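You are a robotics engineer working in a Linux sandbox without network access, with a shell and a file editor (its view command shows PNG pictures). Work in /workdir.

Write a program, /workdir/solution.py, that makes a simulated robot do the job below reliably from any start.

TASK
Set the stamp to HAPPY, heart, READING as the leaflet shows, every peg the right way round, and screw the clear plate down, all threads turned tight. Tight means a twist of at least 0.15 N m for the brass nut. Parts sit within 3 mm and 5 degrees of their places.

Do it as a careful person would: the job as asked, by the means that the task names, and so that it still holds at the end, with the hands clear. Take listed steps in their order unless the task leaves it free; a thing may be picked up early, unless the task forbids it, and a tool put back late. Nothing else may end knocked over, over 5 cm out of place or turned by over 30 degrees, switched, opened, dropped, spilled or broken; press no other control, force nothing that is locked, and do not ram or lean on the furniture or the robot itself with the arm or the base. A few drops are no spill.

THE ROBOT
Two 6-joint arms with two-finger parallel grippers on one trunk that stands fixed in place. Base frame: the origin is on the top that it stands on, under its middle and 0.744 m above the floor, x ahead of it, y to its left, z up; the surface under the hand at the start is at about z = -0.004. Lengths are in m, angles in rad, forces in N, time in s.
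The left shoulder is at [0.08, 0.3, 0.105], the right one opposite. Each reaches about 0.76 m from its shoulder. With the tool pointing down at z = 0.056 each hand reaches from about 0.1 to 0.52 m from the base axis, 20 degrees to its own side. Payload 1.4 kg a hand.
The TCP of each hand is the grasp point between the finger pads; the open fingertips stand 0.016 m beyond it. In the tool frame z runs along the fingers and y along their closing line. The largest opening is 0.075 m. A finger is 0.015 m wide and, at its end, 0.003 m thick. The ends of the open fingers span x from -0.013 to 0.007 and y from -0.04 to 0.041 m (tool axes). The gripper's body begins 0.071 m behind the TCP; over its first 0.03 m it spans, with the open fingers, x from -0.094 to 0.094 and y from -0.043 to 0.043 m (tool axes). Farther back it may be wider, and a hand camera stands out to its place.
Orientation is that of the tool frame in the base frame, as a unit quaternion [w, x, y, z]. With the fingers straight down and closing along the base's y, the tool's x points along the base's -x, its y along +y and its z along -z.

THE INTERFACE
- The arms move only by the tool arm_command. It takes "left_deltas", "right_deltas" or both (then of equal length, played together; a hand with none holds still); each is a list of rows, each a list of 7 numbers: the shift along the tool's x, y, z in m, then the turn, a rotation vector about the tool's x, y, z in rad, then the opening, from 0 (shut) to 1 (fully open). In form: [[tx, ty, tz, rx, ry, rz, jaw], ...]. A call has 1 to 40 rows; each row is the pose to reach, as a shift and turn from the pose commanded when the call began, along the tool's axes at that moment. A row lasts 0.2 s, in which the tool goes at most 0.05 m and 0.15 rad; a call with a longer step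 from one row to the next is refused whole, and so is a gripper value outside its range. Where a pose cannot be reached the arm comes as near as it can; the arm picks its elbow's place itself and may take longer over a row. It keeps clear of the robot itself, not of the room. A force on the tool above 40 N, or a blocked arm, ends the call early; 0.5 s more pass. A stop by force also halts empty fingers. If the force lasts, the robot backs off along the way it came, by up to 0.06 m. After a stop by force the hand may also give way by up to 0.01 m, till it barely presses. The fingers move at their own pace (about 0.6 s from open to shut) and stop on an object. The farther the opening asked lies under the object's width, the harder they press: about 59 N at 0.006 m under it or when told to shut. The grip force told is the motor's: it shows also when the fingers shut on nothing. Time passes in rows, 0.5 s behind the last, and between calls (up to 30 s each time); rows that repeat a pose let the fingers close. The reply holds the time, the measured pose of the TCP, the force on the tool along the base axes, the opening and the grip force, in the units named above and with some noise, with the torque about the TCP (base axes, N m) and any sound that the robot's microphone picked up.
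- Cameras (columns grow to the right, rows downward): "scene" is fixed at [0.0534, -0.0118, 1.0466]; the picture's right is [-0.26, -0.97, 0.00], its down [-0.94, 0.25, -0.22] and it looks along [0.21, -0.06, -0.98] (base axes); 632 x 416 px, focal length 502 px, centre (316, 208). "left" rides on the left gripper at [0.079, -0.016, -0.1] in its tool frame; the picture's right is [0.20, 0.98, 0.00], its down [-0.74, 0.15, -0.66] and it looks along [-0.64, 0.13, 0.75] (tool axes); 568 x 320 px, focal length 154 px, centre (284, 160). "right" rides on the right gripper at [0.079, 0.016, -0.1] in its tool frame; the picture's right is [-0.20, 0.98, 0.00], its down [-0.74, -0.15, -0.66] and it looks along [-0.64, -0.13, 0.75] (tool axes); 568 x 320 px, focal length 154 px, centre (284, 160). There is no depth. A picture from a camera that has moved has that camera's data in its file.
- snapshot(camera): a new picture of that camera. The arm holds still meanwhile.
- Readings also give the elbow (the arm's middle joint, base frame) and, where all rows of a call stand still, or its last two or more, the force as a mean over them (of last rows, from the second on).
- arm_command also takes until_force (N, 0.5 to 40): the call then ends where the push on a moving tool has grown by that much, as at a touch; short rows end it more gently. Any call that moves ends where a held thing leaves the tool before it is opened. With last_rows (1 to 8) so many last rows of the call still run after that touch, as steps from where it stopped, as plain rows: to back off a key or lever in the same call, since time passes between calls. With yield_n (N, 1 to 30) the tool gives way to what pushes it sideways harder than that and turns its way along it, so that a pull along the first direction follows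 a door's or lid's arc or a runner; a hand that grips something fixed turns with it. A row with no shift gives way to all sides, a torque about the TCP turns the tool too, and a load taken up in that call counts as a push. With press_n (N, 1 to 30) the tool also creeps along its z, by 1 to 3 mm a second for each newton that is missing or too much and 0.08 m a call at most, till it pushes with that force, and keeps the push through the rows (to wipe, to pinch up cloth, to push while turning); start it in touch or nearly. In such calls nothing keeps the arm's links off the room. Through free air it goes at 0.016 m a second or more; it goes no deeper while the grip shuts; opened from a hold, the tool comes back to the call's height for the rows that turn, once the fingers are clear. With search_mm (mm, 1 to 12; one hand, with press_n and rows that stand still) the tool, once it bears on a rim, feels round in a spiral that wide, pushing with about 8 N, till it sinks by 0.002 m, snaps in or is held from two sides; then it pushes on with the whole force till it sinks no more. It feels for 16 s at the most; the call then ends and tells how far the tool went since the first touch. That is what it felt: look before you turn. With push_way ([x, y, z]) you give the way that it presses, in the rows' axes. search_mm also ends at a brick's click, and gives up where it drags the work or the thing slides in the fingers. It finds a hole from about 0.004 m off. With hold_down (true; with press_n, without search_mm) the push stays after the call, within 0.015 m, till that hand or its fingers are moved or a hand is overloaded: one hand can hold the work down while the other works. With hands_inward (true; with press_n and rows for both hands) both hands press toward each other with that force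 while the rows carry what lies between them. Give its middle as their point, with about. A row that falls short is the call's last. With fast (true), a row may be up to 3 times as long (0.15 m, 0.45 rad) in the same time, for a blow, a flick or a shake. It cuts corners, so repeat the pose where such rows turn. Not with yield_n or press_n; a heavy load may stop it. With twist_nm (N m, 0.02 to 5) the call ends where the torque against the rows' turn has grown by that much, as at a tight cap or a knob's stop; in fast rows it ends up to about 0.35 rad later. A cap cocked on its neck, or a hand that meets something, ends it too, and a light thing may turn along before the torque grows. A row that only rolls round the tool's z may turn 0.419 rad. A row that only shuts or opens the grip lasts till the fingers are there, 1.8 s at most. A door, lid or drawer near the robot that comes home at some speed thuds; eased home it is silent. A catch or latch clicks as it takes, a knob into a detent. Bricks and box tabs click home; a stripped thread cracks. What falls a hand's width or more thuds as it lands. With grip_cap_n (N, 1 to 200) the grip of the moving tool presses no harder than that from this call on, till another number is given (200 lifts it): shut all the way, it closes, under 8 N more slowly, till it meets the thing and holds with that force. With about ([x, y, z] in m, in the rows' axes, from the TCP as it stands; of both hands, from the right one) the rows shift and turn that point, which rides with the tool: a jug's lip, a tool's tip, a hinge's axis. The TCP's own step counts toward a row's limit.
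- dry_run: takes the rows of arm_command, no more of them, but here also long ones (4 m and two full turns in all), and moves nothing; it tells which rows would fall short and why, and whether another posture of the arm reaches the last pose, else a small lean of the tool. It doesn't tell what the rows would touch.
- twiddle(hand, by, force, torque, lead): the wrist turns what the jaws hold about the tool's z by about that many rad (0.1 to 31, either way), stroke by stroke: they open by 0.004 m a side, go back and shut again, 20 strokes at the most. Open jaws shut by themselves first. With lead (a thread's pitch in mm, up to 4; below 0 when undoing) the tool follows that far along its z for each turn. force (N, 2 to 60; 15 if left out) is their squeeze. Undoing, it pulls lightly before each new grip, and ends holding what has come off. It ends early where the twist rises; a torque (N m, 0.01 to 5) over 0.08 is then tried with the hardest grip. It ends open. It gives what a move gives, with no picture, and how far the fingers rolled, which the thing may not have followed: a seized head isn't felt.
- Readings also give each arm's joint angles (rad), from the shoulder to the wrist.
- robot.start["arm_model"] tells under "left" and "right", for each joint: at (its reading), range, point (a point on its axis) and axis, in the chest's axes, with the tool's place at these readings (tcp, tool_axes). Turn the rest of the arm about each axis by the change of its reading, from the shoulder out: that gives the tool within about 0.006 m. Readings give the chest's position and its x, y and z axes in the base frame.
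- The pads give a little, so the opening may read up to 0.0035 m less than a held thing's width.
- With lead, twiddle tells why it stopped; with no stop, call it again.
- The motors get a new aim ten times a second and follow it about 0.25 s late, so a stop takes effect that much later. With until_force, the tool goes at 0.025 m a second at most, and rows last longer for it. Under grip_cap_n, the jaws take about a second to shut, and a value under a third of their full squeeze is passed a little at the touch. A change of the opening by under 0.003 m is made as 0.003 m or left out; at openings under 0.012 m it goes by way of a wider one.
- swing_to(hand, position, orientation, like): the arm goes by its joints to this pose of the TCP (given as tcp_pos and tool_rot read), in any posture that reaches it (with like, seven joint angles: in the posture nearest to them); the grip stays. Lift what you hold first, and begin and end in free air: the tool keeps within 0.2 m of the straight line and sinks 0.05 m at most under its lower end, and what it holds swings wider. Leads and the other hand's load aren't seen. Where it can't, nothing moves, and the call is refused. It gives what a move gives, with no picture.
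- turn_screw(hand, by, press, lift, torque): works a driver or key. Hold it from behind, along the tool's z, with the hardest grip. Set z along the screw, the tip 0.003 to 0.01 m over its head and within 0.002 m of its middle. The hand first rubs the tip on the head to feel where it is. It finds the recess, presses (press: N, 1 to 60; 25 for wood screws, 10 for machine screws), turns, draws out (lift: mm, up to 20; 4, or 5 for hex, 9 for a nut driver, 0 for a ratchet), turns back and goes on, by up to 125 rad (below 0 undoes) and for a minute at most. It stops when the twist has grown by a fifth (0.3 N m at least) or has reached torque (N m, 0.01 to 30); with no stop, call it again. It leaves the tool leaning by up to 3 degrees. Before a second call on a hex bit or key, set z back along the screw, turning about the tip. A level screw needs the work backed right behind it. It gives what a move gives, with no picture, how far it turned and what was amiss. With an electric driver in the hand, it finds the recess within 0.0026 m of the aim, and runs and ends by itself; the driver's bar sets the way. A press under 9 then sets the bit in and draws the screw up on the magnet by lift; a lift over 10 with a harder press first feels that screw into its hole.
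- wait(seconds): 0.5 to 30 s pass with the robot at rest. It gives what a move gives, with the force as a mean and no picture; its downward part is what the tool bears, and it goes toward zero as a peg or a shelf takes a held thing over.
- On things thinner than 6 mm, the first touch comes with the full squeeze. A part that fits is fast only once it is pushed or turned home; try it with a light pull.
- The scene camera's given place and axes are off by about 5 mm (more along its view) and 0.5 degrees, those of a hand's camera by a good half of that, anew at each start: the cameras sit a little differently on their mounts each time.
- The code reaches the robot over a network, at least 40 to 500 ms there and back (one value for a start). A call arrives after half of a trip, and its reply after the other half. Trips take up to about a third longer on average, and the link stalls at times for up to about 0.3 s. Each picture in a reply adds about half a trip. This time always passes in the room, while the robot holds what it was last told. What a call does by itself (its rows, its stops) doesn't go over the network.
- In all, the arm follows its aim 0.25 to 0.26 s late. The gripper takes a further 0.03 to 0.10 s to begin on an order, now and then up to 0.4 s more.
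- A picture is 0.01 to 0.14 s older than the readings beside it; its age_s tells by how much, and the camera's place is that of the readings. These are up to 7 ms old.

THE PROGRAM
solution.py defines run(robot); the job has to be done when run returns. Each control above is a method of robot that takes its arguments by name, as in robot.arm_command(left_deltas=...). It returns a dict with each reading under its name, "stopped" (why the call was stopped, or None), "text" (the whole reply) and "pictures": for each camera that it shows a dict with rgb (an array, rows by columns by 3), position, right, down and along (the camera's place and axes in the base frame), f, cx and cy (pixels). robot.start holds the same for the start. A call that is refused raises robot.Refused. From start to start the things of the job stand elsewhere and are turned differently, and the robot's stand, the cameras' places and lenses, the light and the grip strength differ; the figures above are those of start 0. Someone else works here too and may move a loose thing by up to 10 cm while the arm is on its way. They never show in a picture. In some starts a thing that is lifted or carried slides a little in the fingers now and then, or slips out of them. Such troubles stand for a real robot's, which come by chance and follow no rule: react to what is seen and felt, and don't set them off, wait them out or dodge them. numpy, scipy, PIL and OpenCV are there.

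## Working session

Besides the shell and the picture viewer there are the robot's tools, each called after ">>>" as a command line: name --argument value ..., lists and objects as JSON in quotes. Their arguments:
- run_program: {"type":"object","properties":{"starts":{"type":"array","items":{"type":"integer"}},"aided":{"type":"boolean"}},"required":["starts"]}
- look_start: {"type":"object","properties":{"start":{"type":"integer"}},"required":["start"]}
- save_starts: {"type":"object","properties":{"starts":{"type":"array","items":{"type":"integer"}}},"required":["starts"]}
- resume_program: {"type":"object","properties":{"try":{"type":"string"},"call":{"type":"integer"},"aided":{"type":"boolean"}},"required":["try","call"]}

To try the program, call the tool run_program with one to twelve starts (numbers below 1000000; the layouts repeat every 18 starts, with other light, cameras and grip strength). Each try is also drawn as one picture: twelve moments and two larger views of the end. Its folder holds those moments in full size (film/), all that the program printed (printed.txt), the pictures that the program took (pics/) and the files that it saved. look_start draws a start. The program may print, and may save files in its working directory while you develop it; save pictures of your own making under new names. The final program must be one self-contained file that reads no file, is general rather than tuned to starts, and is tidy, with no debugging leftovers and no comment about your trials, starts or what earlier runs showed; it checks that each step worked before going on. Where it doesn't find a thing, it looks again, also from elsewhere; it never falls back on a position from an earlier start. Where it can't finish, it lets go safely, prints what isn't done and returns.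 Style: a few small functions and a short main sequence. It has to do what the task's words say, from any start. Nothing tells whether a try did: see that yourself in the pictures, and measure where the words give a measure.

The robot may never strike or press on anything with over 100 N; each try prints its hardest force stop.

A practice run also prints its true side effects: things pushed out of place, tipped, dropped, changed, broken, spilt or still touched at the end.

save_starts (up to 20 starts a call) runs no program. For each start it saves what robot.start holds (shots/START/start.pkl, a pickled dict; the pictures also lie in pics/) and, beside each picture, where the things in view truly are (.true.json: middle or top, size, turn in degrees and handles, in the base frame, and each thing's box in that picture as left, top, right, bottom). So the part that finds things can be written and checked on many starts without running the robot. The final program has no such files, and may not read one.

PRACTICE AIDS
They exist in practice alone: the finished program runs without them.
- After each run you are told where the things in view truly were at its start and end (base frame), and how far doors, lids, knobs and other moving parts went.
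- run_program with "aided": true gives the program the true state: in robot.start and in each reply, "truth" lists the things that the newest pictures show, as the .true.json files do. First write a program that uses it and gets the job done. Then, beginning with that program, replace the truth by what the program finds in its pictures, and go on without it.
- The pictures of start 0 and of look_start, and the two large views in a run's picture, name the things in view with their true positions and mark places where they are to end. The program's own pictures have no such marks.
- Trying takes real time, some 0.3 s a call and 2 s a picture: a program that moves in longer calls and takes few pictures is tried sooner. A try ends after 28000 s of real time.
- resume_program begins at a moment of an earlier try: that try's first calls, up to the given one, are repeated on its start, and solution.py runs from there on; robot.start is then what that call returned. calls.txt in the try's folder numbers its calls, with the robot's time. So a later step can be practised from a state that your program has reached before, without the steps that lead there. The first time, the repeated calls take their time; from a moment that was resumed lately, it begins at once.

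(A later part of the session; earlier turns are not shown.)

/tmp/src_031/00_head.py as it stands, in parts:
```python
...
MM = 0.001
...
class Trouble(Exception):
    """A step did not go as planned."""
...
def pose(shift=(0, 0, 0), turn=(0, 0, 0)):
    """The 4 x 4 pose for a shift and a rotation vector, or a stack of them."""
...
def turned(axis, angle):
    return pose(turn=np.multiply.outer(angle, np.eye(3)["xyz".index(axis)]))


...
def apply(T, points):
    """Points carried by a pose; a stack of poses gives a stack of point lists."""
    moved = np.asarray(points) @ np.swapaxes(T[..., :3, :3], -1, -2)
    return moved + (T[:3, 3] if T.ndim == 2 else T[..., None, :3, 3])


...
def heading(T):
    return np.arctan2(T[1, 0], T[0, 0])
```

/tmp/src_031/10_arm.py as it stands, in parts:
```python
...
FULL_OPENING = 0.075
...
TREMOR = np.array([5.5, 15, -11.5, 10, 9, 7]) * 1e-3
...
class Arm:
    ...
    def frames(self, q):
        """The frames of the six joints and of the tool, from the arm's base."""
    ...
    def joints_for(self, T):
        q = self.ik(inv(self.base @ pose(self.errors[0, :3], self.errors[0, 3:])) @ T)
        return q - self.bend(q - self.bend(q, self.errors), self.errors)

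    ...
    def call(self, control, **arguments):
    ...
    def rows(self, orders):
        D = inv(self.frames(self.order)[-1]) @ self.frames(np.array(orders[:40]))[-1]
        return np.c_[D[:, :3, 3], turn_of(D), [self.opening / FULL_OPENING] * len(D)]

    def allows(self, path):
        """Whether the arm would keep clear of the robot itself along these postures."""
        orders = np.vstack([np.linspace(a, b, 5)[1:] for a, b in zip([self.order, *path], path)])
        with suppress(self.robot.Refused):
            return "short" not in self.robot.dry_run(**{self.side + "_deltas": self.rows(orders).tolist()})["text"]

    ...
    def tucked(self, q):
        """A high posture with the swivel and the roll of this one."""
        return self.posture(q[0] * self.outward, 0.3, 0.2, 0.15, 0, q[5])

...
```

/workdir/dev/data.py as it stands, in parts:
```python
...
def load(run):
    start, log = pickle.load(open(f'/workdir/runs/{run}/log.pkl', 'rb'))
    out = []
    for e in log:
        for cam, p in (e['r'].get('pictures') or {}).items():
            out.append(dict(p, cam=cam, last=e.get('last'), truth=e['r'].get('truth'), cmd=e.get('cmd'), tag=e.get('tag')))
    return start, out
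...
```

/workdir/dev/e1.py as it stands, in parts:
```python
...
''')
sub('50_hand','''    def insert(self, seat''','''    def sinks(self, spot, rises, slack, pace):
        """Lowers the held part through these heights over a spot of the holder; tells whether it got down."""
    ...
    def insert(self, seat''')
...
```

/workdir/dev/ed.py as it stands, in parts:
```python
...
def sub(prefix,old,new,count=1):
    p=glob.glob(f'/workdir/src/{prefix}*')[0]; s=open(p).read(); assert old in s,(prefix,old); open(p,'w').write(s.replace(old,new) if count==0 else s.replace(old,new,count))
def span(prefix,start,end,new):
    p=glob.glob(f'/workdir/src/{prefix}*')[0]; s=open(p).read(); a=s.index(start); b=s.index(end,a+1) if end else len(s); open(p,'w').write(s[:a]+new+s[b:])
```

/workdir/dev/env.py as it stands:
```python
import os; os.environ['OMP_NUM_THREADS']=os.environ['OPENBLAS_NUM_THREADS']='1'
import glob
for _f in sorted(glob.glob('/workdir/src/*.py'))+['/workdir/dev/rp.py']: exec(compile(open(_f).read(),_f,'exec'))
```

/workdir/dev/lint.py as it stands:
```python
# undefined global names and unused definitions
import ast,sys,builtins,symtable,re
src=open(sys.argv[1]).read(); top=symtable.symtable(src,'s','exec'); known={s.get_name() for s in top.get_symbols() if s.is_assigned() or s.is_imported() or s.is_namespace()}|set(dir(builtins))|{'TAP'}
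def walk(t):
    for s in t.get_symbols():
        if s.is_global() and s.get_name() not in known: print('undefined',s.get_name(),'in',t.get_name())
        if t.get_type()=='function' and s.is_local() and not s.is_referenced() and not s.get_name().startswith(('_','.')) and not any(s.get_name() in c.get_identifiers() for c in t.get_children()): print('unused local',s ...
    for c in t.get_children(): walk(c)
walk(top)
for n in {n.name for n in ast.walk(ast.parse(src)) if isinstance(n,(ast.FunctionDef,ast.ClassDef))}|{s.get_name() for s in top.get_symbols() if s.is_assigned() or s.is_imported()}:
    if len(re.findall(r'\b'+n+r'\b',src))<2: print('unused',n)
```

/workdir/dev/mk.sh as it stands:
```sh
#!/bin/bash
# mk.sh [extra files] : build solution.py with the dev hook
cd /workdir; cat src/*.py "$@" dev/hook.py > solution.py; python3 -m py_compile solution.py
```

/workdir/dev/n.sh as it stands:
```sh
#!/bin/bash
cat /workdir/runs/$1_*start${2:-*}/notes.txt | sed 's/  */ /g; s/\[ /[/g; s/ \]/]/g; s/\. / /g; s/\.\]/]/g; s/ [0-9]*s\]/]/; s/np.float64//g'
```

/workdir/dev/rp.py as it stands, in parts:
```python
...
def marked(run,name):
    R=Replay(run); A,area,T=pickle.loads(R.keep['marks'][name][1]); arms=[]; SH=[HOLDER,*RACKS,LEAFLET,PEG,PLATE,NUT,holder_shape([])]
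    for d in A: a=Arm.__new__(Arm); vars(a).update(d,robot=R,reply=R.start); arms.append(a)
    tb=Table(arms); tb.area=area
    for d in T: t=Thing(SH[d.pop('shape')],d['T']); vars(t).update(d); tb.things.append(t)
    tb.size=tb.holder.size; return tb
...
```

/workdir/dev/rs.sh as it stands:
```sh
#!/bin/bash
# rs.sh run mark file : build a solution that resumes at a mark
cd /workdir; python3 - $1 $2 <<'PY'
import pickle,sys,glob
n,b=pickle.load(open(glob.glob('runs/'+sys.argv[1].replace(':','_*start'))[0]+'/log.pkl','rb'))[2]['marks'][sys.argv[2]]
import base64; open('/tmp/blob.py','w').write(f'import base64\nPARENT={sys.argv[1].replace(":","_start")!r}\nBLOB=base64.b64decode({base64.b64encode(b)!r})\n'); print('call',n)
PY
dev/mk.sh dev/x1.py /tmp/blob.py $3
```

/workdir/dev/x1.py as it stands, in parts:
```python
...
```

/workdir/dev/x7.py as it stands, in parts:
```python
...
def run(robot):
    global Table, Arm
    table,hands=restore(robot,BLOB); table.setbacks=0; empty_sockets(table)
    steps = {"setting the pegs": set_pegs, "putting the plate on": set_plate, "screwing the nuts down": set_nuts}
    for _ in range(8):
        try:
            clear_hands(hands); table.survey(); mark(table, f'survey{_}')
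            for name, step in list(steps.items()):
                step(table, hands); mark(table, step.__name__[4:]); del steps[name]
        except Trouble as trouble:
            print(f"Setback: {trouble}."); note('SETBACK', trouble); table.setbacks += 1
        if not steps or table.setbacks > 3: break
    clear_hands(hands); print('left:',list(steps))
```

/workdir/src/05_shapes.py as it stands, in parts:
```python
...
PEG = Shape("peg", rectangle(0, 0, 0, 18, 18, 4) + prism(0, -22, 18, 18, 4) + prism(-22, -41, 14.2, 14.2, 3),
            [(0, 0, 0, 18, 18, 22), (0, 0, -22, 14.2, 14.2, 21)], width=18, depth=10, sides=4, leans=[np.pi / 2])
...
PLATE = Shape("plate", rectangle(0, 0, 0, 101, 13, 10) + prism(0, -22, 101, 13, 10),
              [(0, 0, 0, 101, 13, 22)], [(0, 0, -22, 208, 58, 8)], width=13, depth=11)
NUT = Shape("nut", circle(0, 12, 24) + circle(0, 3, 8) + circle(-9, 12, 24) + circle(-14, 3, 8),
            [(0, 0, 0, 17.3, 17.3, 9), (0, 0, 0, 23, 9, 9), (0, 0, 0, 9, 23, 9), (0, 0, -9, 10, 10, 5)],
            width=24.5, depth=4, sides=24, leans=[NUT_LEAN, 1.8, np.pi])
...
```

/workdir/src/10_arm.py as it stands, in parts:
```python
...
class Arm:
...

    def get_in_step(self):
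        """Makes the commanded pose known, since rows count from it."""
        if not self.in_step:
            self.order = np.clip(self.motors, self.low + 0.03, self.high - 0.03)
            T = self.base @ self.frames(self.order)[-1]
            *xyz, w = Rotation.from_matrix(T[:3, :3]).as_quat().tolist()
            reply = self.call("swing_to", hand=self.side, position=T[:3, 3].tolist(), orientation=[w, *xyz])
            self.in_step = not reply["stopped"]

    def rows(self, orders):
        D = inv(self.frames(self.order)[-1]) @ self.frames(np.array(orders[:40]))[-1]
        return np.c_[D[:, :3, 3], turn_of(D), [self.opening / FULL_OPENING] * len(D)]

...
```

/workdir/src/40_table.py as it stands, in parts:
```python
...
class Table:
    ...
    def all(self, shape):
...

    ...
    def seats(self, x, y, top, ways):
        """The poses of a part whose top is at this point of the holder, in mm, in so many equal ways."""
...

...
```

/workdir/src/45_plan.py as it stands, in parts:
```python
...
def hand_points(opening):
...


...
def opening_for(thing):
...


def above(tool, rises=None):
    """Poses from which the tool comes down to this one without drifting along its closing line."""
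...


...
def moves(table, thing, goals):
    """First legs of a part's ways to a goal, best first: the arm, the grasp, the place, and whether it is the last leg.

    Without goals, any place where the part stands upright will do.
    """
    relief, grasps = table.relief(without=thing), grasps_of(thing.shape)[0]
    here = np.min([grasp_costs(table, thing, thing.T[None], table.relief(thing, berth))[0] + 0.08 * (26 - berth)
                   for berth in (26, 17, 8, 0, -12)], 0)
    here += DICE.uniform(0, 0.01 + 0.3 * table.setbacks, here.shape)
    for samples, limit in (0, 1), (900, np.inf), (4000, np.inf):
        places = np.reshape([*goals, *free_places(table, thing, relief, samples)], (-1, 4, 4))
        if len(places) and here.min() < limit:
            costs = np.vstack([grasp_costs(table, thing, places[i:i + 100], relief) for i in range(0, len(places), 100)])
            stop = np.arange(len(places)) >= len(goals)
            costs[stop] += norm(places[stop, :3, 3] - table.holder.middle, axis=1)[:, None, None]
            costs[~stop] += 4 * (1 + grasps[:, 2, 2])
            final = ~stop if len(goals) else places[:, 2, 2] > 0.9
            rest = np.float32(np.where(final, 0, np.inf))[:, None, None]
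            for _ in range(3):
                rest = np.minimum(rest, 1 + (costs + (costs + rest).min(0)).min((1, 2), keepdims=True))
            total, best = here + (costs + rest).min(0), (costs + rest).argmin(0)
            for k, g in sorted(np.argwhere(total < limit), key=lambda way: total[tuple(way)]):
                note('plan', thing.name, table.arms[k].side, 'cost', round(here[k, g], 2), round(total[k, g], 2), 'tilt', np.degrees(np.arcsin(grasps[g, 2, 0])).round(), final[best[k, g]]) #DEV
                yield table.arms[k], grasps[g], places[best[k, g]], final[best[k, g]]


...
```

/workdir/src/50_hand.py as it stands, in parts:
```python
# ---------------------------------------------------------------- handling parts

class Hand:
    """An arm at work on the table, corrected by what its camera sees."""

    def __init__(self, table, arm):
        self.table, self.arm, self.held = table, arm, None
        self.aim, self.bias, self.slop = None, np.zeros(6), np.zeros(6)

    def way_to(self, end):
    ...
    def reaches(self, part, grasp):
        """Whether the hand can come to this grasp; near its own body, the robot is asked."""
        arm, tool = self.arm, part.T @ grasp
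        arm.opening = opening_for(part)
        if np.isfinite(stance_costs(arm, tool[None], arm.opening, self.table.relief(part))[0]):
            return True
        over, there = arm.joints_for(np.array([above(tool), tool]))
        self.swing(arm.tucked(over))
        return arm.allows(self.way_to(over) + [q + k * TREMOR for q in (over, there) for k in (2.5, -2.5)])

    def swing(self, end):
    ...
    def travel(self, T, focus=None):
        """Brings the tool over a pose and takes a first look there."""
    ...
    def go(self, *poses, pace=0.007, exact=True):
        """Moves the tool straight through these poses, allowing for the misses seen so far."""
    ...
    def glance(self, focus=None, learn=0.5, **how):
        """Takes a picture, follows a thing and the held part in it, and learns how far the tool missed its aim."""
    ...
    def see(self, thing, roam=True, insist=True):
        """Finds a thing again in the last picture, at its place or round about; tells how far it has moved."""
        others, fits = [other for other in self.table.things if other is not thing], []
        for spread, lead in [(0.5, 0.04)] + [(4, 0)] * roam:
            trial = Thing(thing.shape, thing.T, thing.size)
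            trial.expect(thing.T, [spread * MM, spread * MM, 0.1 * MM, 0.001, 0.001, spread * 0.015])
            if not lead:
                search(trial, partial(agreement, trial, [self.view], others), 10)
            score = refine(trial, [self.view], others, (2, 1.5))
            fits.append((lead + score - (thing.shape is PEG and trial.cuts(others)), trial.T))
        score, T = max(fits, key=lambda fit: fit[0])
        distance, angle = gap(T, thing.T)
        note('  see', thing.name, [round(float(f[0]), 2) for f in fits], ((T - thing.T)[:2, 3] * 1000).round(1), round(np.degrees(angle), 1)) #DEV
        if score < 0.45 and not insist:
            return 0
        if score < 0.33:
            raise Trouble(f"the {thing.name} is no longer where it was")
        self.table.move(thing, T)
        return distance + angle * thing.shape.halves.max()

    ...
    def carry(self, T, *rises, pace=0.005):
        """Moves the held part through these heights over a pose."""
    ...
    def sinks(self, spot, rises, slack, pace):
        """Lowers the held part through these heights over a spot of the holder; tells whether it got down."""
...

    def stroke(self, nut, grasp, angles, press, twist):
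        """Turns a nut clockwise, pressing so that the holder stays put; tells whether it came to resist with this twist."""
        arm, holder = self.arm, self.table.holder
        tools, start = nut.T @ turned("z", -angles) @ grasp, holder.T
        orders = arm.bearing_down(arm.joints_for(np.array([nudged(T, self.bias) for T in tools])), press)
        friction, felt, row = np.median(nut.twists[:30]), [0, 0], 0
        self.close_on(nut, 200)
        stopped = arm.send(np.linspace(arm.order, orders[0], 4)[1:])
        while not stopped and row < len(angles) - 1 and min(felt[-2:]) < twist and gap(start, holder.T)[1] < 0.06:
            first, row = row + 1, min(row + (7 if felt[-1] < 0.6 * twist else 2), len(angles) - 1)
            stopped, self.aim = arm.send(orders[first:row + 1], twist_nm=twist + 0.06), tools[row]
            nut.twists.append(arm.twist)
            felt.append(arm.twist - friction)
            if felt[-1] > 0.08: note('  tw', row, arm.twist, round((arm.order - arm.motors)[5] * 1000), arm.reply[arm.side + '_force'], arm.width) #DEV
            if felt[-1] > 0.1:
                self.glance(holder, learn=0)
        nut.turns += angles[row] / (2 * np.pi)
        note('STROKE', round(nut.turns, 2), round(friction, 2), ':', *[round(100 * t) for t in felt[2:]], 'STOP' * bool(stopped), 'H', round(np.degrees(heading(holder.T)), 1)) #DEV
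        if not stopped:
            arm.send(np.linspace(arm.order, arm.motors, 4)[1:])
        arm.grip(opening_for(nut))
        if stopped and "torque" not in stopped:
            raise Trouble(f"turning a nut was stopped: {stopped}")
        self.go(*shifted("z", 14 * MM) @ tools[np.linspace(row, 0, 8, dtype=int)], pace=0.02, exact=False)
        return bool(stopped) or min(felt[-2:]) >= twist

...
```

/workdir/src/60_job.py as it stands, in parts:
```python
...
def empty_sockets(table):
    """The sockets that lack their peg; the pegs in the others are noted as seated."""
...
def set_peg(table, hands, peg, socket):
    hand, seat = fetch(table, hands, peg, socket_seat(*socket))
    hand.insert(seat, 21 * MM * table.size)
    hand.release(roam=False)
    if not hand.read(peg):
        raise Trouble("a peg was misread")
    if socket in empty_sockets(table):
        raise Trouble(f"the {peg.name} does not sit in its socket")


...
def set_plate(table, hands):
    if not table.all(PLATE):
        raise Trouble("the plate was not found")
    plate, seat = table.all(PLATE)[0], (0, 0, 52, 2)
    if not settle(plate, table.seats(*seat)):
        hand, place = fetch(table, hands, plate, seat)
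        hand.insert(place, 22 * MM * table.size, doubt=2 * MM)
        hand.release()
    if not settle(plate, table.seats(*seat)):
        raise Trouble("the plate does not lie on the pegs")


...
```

```bash
cd /workdir && rm -rf /tmp/src_035 && cp -r src /tmp/src_035 && cat dev/ed.py && cd dev && python3 - <<'E'
from ed import *
span('50','    def insert(self','    def stroke(self','''    def insert(self, seat):
        """Lowers the held part into its seat, trying round about while it lands on the rim."""
        part, holder = self.held, self.table.holder
        rim, doubt, home, slack, lead = np.array(SEATING[part.shape]) * MM
        seat, rim = inv(holder.T) @ seat, rim * holder.size
        facing = turned("z", heading(seat @ inv(self.hold)))
        self.travel(holder.T @ seat @ inv(self.hold), holder)
        for attempt in range(14):
            spiral = MM * np.sqrt(max(attempt - 1, 0)) * turned("z", 2.4 * attempt)[:3, 0] * [1, 0.55, 0]
            spot = pose(apply(facing, spiral + [lead, 0, 0])) @ seat
            self.carry(holder.T @ spot, (part.T - holder.T @ spot)[2, 3] + 4 * MM * (attempt > 0), rim + doubt + 3 * MM)
            self.glance(holder)
            if self.blocked:
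                self.go(above(holder.T @ spot @ inv(self.hold)))
                self.glance(holder, learn=1)
            elif (self.sinks(spot, [rim + doubt + 2 * MM, rim - doubt - 6 * MM], 2.8 * MM, pace=0.001)
                  and self.sinks(seat, [home], slack, pace=0.003)):
                part.T, self.table.setbacks = holder.T @ seat, 0
                return
        raise Trouble(f"the {part.name} did not go in")

''')
sub('50','''handling parts

class''','''handling parts

# In mm over a part's seat: where it meets the rim, the doubt in that, where it is led and how much higher it may stay
# (the fingers may land on a neighbour's head; a peg then slides home by itself). Last, the aim's lead along the tool's x.
SEATING = {PEG: (21, 0, 2, 13, 0), PLATE: (22, 2, 2, 7, 0), NUT: (9.5, 2, -1.5, 5.3, -0.6)}


class''')
sub('50','''        over, there = arm.joints_for(np.array([above(tool), tool]))
        self.swing(arm.tucked(over))
        return arm.allows(self.way_to(over) + [q + k * TREMOR for q in (over, there) for k in (2.5, -2.5)])
''','''        tool = pose(arm.away(tool) * -5 * MM / (1 + self.table.setbacks)) @ tool
        over, there = arm.joints_for(np.array([above(tool), tool]))
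        self.swing(arm.tucked(over))
        return arm.allows(self.way_to(over) + [q + k * TREMOR for q in (over, there) for k in (2.5, -2.5)])
''')
sub('50','[(0.5, 0.04)] + [(4, 0)] * roam','[(0.5, 0.04 if thing is self.table.holder else 0.08)] + [(4, 0)] * roam')
sub('45','(26, 17, 8, 0, -12)','(26, 17, 8, 0, -4, -8, -12)')
span('10','    def get_in_step(self','    def rows(self','''    def away(self, tool):
        """The level direction from the arm's column to a tool pose."""
        level = (tool - self.base)[:3, 3] * [1, 1, 0]
        return level / norm(level)

    def get_in_step(self, tries=3):
        """Makes the commanded pose known, since rows count from it. A hand too near its column first draws away."""
        if self.in_step:
            return
        self.order = np.clip(self.motors, self.low + 0.03, self.high - 0.03)
        T = self.base @ self.frames(self.order)[-1]
        *xyz, w = Rotation.from_matrix(T[:3, :3]).as_quat().tolist()
        try:
            reply = self.call("swing_to", hand=self.side, position=T[:3, 3].tolist(), orientation=[w, *xyz])
            self.in_step = not reply["stopped"]
        except Trouble:
            if not tries:
                raise
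            shift = (5 * MM * self.away(T) + [0, 0, 15 * MM]) @ T[:3, :3]
            self.call("arm_command", **{self.side + "_deltas": [[*shift.tolist(), 0, 0, 0, self.opening / FULL_OPENING]]})
            self.get_in_step(tries - 1)

''')
E
cat > q7.py <<'E'
from env import *
def note(*a): pass
table=marked(sys.argv[1],sys.argv[2]); empty_sockets(table)
nut=min(table.all(NUT),key=lambda n:n.T[0,3]); H=hand_points(opening_for(nut))
for i,(arm,g,place,last) in enumerate(moves(table,nut,table.seats(88.5,0,48,24))):
    T=nut.T@g; P=apply(T,H); d=norm(P[:,:2]-arm.base[:2,3],axis=1)
    print(arm.side,'tilt',np.degrees(np.arcsin(g[2,0])).round(),'z',T[:3,2].round(2),arm.joints_for(T).round(2),'clear',(d.min()*1000).round(),last)
    if i>14: break
E
python3 q7.py 035_start106 plate
```

```text
import glob
def sub(prefix,old,new,count=1):
    p=glob.glob(f'/workdir/src/{prefix}*')[0]; s=open(p).read(); assert old in s,(prefix,old); open(p,'w').write(s.replace(old,new) if count==0 else s.replace(old,new,count))
def span(prefix,start,end,new):
    p=glob.glob(f'/workdir/src/{prefix}*')[0]; s=open(p).read(); a=s.index(start); b=s.index(end,a+1) if end else len(s); open(p,'w').write(s[:a]+new+s[b:])
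right tilt 12.0 z [-0.09 -0.23 -0.97] [ 0.51 -0.4   2.36  1.37  0.12 -0.71] clear 47.0 True
right tilt 12.0 z [-0.06  0.17 -0.98] [-0.71 -0.41  2.34  1.36 -0.11  0.67] clear 50.0 True
right tilt 12.0 z [-0.01  0.17 -0.98] [-0.83 -0.5   2.38  1.38 -0.13  0.82] clear 43.0 True
right tilt 12.0 z [-0.04 -0.24 -0.97] [ 0.62 -0.49  2.4   1.4   0.13 -0.85] clear 41.0 True
right tilt 25.0 z [-0.1   0.39 -0.92] [-0.86 -0.15  2.28  1.38 -0.2   0.51] clear 51.0 True
right tilt 25.0 z [-0.16 -0.43 -0.89] [ 0.65 -0.13  2.3   1.38  0.21 -0.54] clear 52.0 True
right tilt -12.0 z [-0.01  0.17 -0.98] [-0.04 -0.74  2.41  1.48 -0.2  -1.53] clear 42.0 True
right tilt -12.0 z [-0.04 -0.24 -0.97] [-0.18 -0.74  2.41  1.47  0.22  1.47] clear 41.0 True
right tilt 12.0 z [-0.11  0.16 -0.98] [-0.59 -0.34  2.31  1.35 -0.09  0.53] clear 41.0 True
right tilt 25.0 z [ 0.01  0.39 -0.92] [-1.01 -0.24  2.34  1.37 -0.24  0.61] clear 50.0 True
right tilt -12.0 z [ 0.01 -0.24 -0.97] [-0.17 -0.76  2.41  1.42  0.2   1.21] clear 37.0 True
right tilt 25.0 z [-0.05 -0.45 -0.89] [ 0.81 -0.22  2.37  1.38  0.23 -0.64] clear 46.0 True
right tilt -12.0 z [-0.06  0.17 -0.98] [-0.04 -0.72  2.4   1.52 -0.2  -1.8 ] clear 38.0 True
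right tilt 0.0 z [-0.02 -0.03 -1.  ] [ 0.22 -0.57  2.38  1.36 -0.   -0.74] clear 44.0 False
right tilt 25.0 z [-0.2   0.35 -0.91] [-0.7  -0.08  2.22  1.38 -0.16  0.41] clear 42.0 True
right tilt 25.0 z [-0.44  0.   -0.9 ] [-0.1   0.05  2.13  1.41  0.01 -0.01] clear 40.0 True
```

```bash
cd /workdir && sed -i 's/table.setbacks=0; empty_sockets(table)/table.setbacks=0; empty_sockets(table)\n    for a in table.arms: a.in_step=False/' dev/x7.py && dev/rs.sh 035:106 plate dev/x7.py && python3 dev/lint.py solution.py | head
```

```text
call 823
unused local count in rectangle
unused local top in prism
unused local top in facets
unused local bottom in facets
unused local samples in facets
unused local empty in holder_shape
unused local corners in wires
unused local count in wires
unused local z in hand_parts
unused local thick in hand_parts
```

>>> resume_program --try "035_start106" --call 865

```text
start 106: the program ran to its end; ended at 2413 s after 158 calls; force stops 0; side effects: stamp nut1 is still touched; picture: runs/037_start106/film.png
truly, at the start (base frame, m): stamp holder middle [0.349, 0.054, 0.03], turned 135.0 degrees; letter a peg middle [0.418, 0.282, 0.025], turned -100.0 degrees; letter a peg middle [0.412, 0.245, 0.025], turned -100.0 degrees; letter d peg middle [0.377, 0.289, 0.025], turned -100.0 degrees; letter e peg middle [0.371, 0.252, 0.025], turned -100.0 degrees; letter g peg middle [0.345, 0.171, 0.019], turned 175.0 degrees; letter h peg middle [0.292, 0.315, 0.025], turned -45.0 degrees; letter i peg middle [0.33, 0.259, 0.025], turned -100.0 degrees; letter n peg middle [0.347, -0.105, 0.008], turned -31.0 degrees; letter p peg middle [0.357, -0.228, 0.025], turned -151.0 degrees; letter p peg middle [0.292, -0.16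, 0.025], turned -103.0 degrees; letter y peg middle [0.211, -0.155, 0.025], turned -166.0 degrees; heart peg middle [0.172, -0.196, 0.025], turned -135.0 degrees; press plate middle [0.374, 0.4, 0.028], turned 14.0 degrees; brass nut middle [0.258, -0.323, 0.012], turned 78.0 degrees; brass nut middle [0.15, -0.313, 0.012], turned 51.0 degrees
truly, at the end (base frame, m): stamp holder middle [0.348, 0.054, 0.03], turned 134.0 degrees; letter a peg middle [0.356, 0.022, 0.021], turned 134.0 degrees; letter g peg middle [0.321, 0.106, 0.021], turned 133.0 degrees; letter h peg middle [0.369, 0.009, 0.021], turned -46.0 degrees; letter p peg middle [0.343, 0.036, 0.021], turned 135.0 degrees; letter p peg middle [0.33, 0.049, 0.021], turned 134.0 degrees; letter r peg middle [0.4, 0.026, 0.021], turned 134.0 degrees; letter y peg middle [0.317, 0.063, 0.021], turned 136.0 degrees; heart peg middle [0.304, 0.076, 0.021], turned 134.0 degrees; press plate middle [0.349, 0.054, 0.055], turned -46.0 degrees; brass nut middle [0.405, -0.004, 0.059], turned 11.0 degrees; brass nut middle [0.152, -0.313, 0.058], turned 52.0 degrees; letter s peg middle [0.275, -0.233, 0.025], turned -103.0 degrees; letter board middle [0.278, -0.239, 0.008], turned -103.0 degrees; letter u peg middle [0.252, -0.151, 0.025], turned -103.0 degrees; letter o peg middle [0.324, -0.206, 0.025], turned -103.0 degrees
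Traceback (most recent call last):
  File "solution.py", line 1856, in run
    try: _run(TAP)
         ~~~~^^^^^
  File "solution.py", line 1822, in run
    step(table, hands); mark(table, step.__name__[4:]); del steps[name]
    ~~~~^^^^^^^^^^^^^^
  File "solution.py", line 1761, in set_nuts
    studs = {set_nut(table, hands, x): x for x in STUDS}
             ~~~~~~~^^^^^^^^^^^^^^^^^
  File "solution.py", line 1733, in set_nut
    hand.insert(place, 9.5 * MM * table.size, doubt=2 * MM)
    ~~~~~~~~~~~^^^^^^^^^^^^^^^^^^^^^^^^^^^^^^^^^^^^^^^^^^^^
TypeError: Hand.insert() got an unexpected keyword argument 'doubt'
```

```bash
cd /workdir/dev && python3 - <<'E'
from ed import *
sub('60','hand.insert(seat, 21 * MM * table.size)','hand.insert(seat)')
sub('60','hand.insert(place, 22 * MM * table.size, doubt=2 * MM)','hand.insert(place)')
sub('60','hand.insert(place, 9.5 * MM * table.size, doubt=2 * MM)','hand.insert(place)')
E
./n.sh 037 106 | cut -c1-140 | grep -v rejected | head -40; head -12 ../runs/037_start106/calls.txt | tail -3; grep -n . ../runs/037_start106/calls.txt | sed -n '866,876p'; python3 - <<'E'
import pickle
s,log,k=pickle.load(open('/workdir/runs/037_start106/log.pkl','rb'))
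for n,kw,r in log[:9]: print(n, r if isinstance(r,str) else r.get('right_tcp_pos'))
E
```

```text
[91] MARK survey0
[91] MARK pegs
[91] MARK plate
[91] plan nut right cost 2.62 2.92 tilt 12.0 True
[94] plan nut right cost 2.92 3.22 tilt 12.0 True
[97] plan nut right cost 2.92 3.22 tilt 12.0 True
[100] plan nut right cost 2.94 3.24 tilt 12.0 True
[104] plan nut right cost 2.68 3.35 tilt 25.0 True
[108] plan nut right cost 2.97 3.37 tilt -12.0 True
[111] plan nut right cost 2.73 3.4 tilt 25.0 True
[115] plan nut right cost 3.0 3.4 tilt -12.0 True
[118] plan nut right cost 3.26 3.56 tilt 12.0 True
[121] plan nut right cost 3.24 3.64 tilt -12.0 True
[124] plan nut right cost 3.26 3.67 tilt -12.0 True
[127] plan nut right cost 3.0 3.67 tilt 25.0 True
[130] plan nut right cost 3.04 3.71 tilt 25.0 True
[133] plan nut right cost 3.04 3.71 tilt 25.0 True
[136] plan nut right cost 3.4 3.8 tilt -12.0 True
[140] plan nut right cost 2.73 3.87 tilt 0.0 False
[144] plan nut right cost 2.51 3.91 tilt 40.0 True
[147] plan nut right cost 2.55 3.95 tilt 40.0 True
[150] TEXT every row is in reach
[154] see nut [0.81, 0.74] [-0.1 -0] 0.0
[154] miss [-0.4 0.3 0 8.6 0.3 1.6] slop [0 -0.4 0.2 8.3 0.5 3.7]
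[156] see nut [0.84, 0.76] [-0 -0] 0.0
[156] miss [0.7 -0.6 0.1 -0.6 3 -2.4] slop [0 -1.5 -0.2 6.8 0.9 -2.6]
[157] grip 0.022 0.022344998125567325 53.7
[158] cpu 29 rss 384
10 16.3 s snapshot
11 18.4 s arm_command
12 18.6 s snapshot
866:866 2113.7 s wait
867:867 2114.9 s wait
868:868 2115.9 s swing_to
869:869 2118.0 s arm_command
870:870 2119.2 s arm_command
871:871 2120.2 s swing_to
872:872 2123.0 s arm_command
873:873 2126.2 s arm_command
874:874 2126.5 s snapshot
875:875 2128.4 s arm_command
876:876 2128.6 s snapshot
wait [0.151, -0.3157, 0.0539]
wait [0.151, -0.3157, 0.0539]
swing_to [0.151, -0.3157, 0.0539]
arm_command [0.151, -0.3157, 0.0539]
swing_to it found no way there; nothing moved
arm_command [0.156, -0.3173, 0.065]
swing_to [0.156, -0.3175, 0.0649]
arm_command [0.221, -0.4983, 0.1335]
arm_command [0.221, -0.4983, 0.1335]
```

```bash
cd /workdir && dev/mk.sh dev/x1.py && grep -n 'insert(' solution.py && python3 dev/lint.py solution.py | grep -v 'unused local'; df -h /workdir | tail -1
```

```text
1554:    def insert(self, seat):
1687:    hand.insert(seat)
1716:        hand.insert(place)
1733:        hand.insert(place)
undefined PARENT in restore
unused cdist
unused __getattr__
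unused MAT_TOP
unused PEG_LENGTH
unused restore
/dev/vda        252G  7.3G   74G   9% /
```

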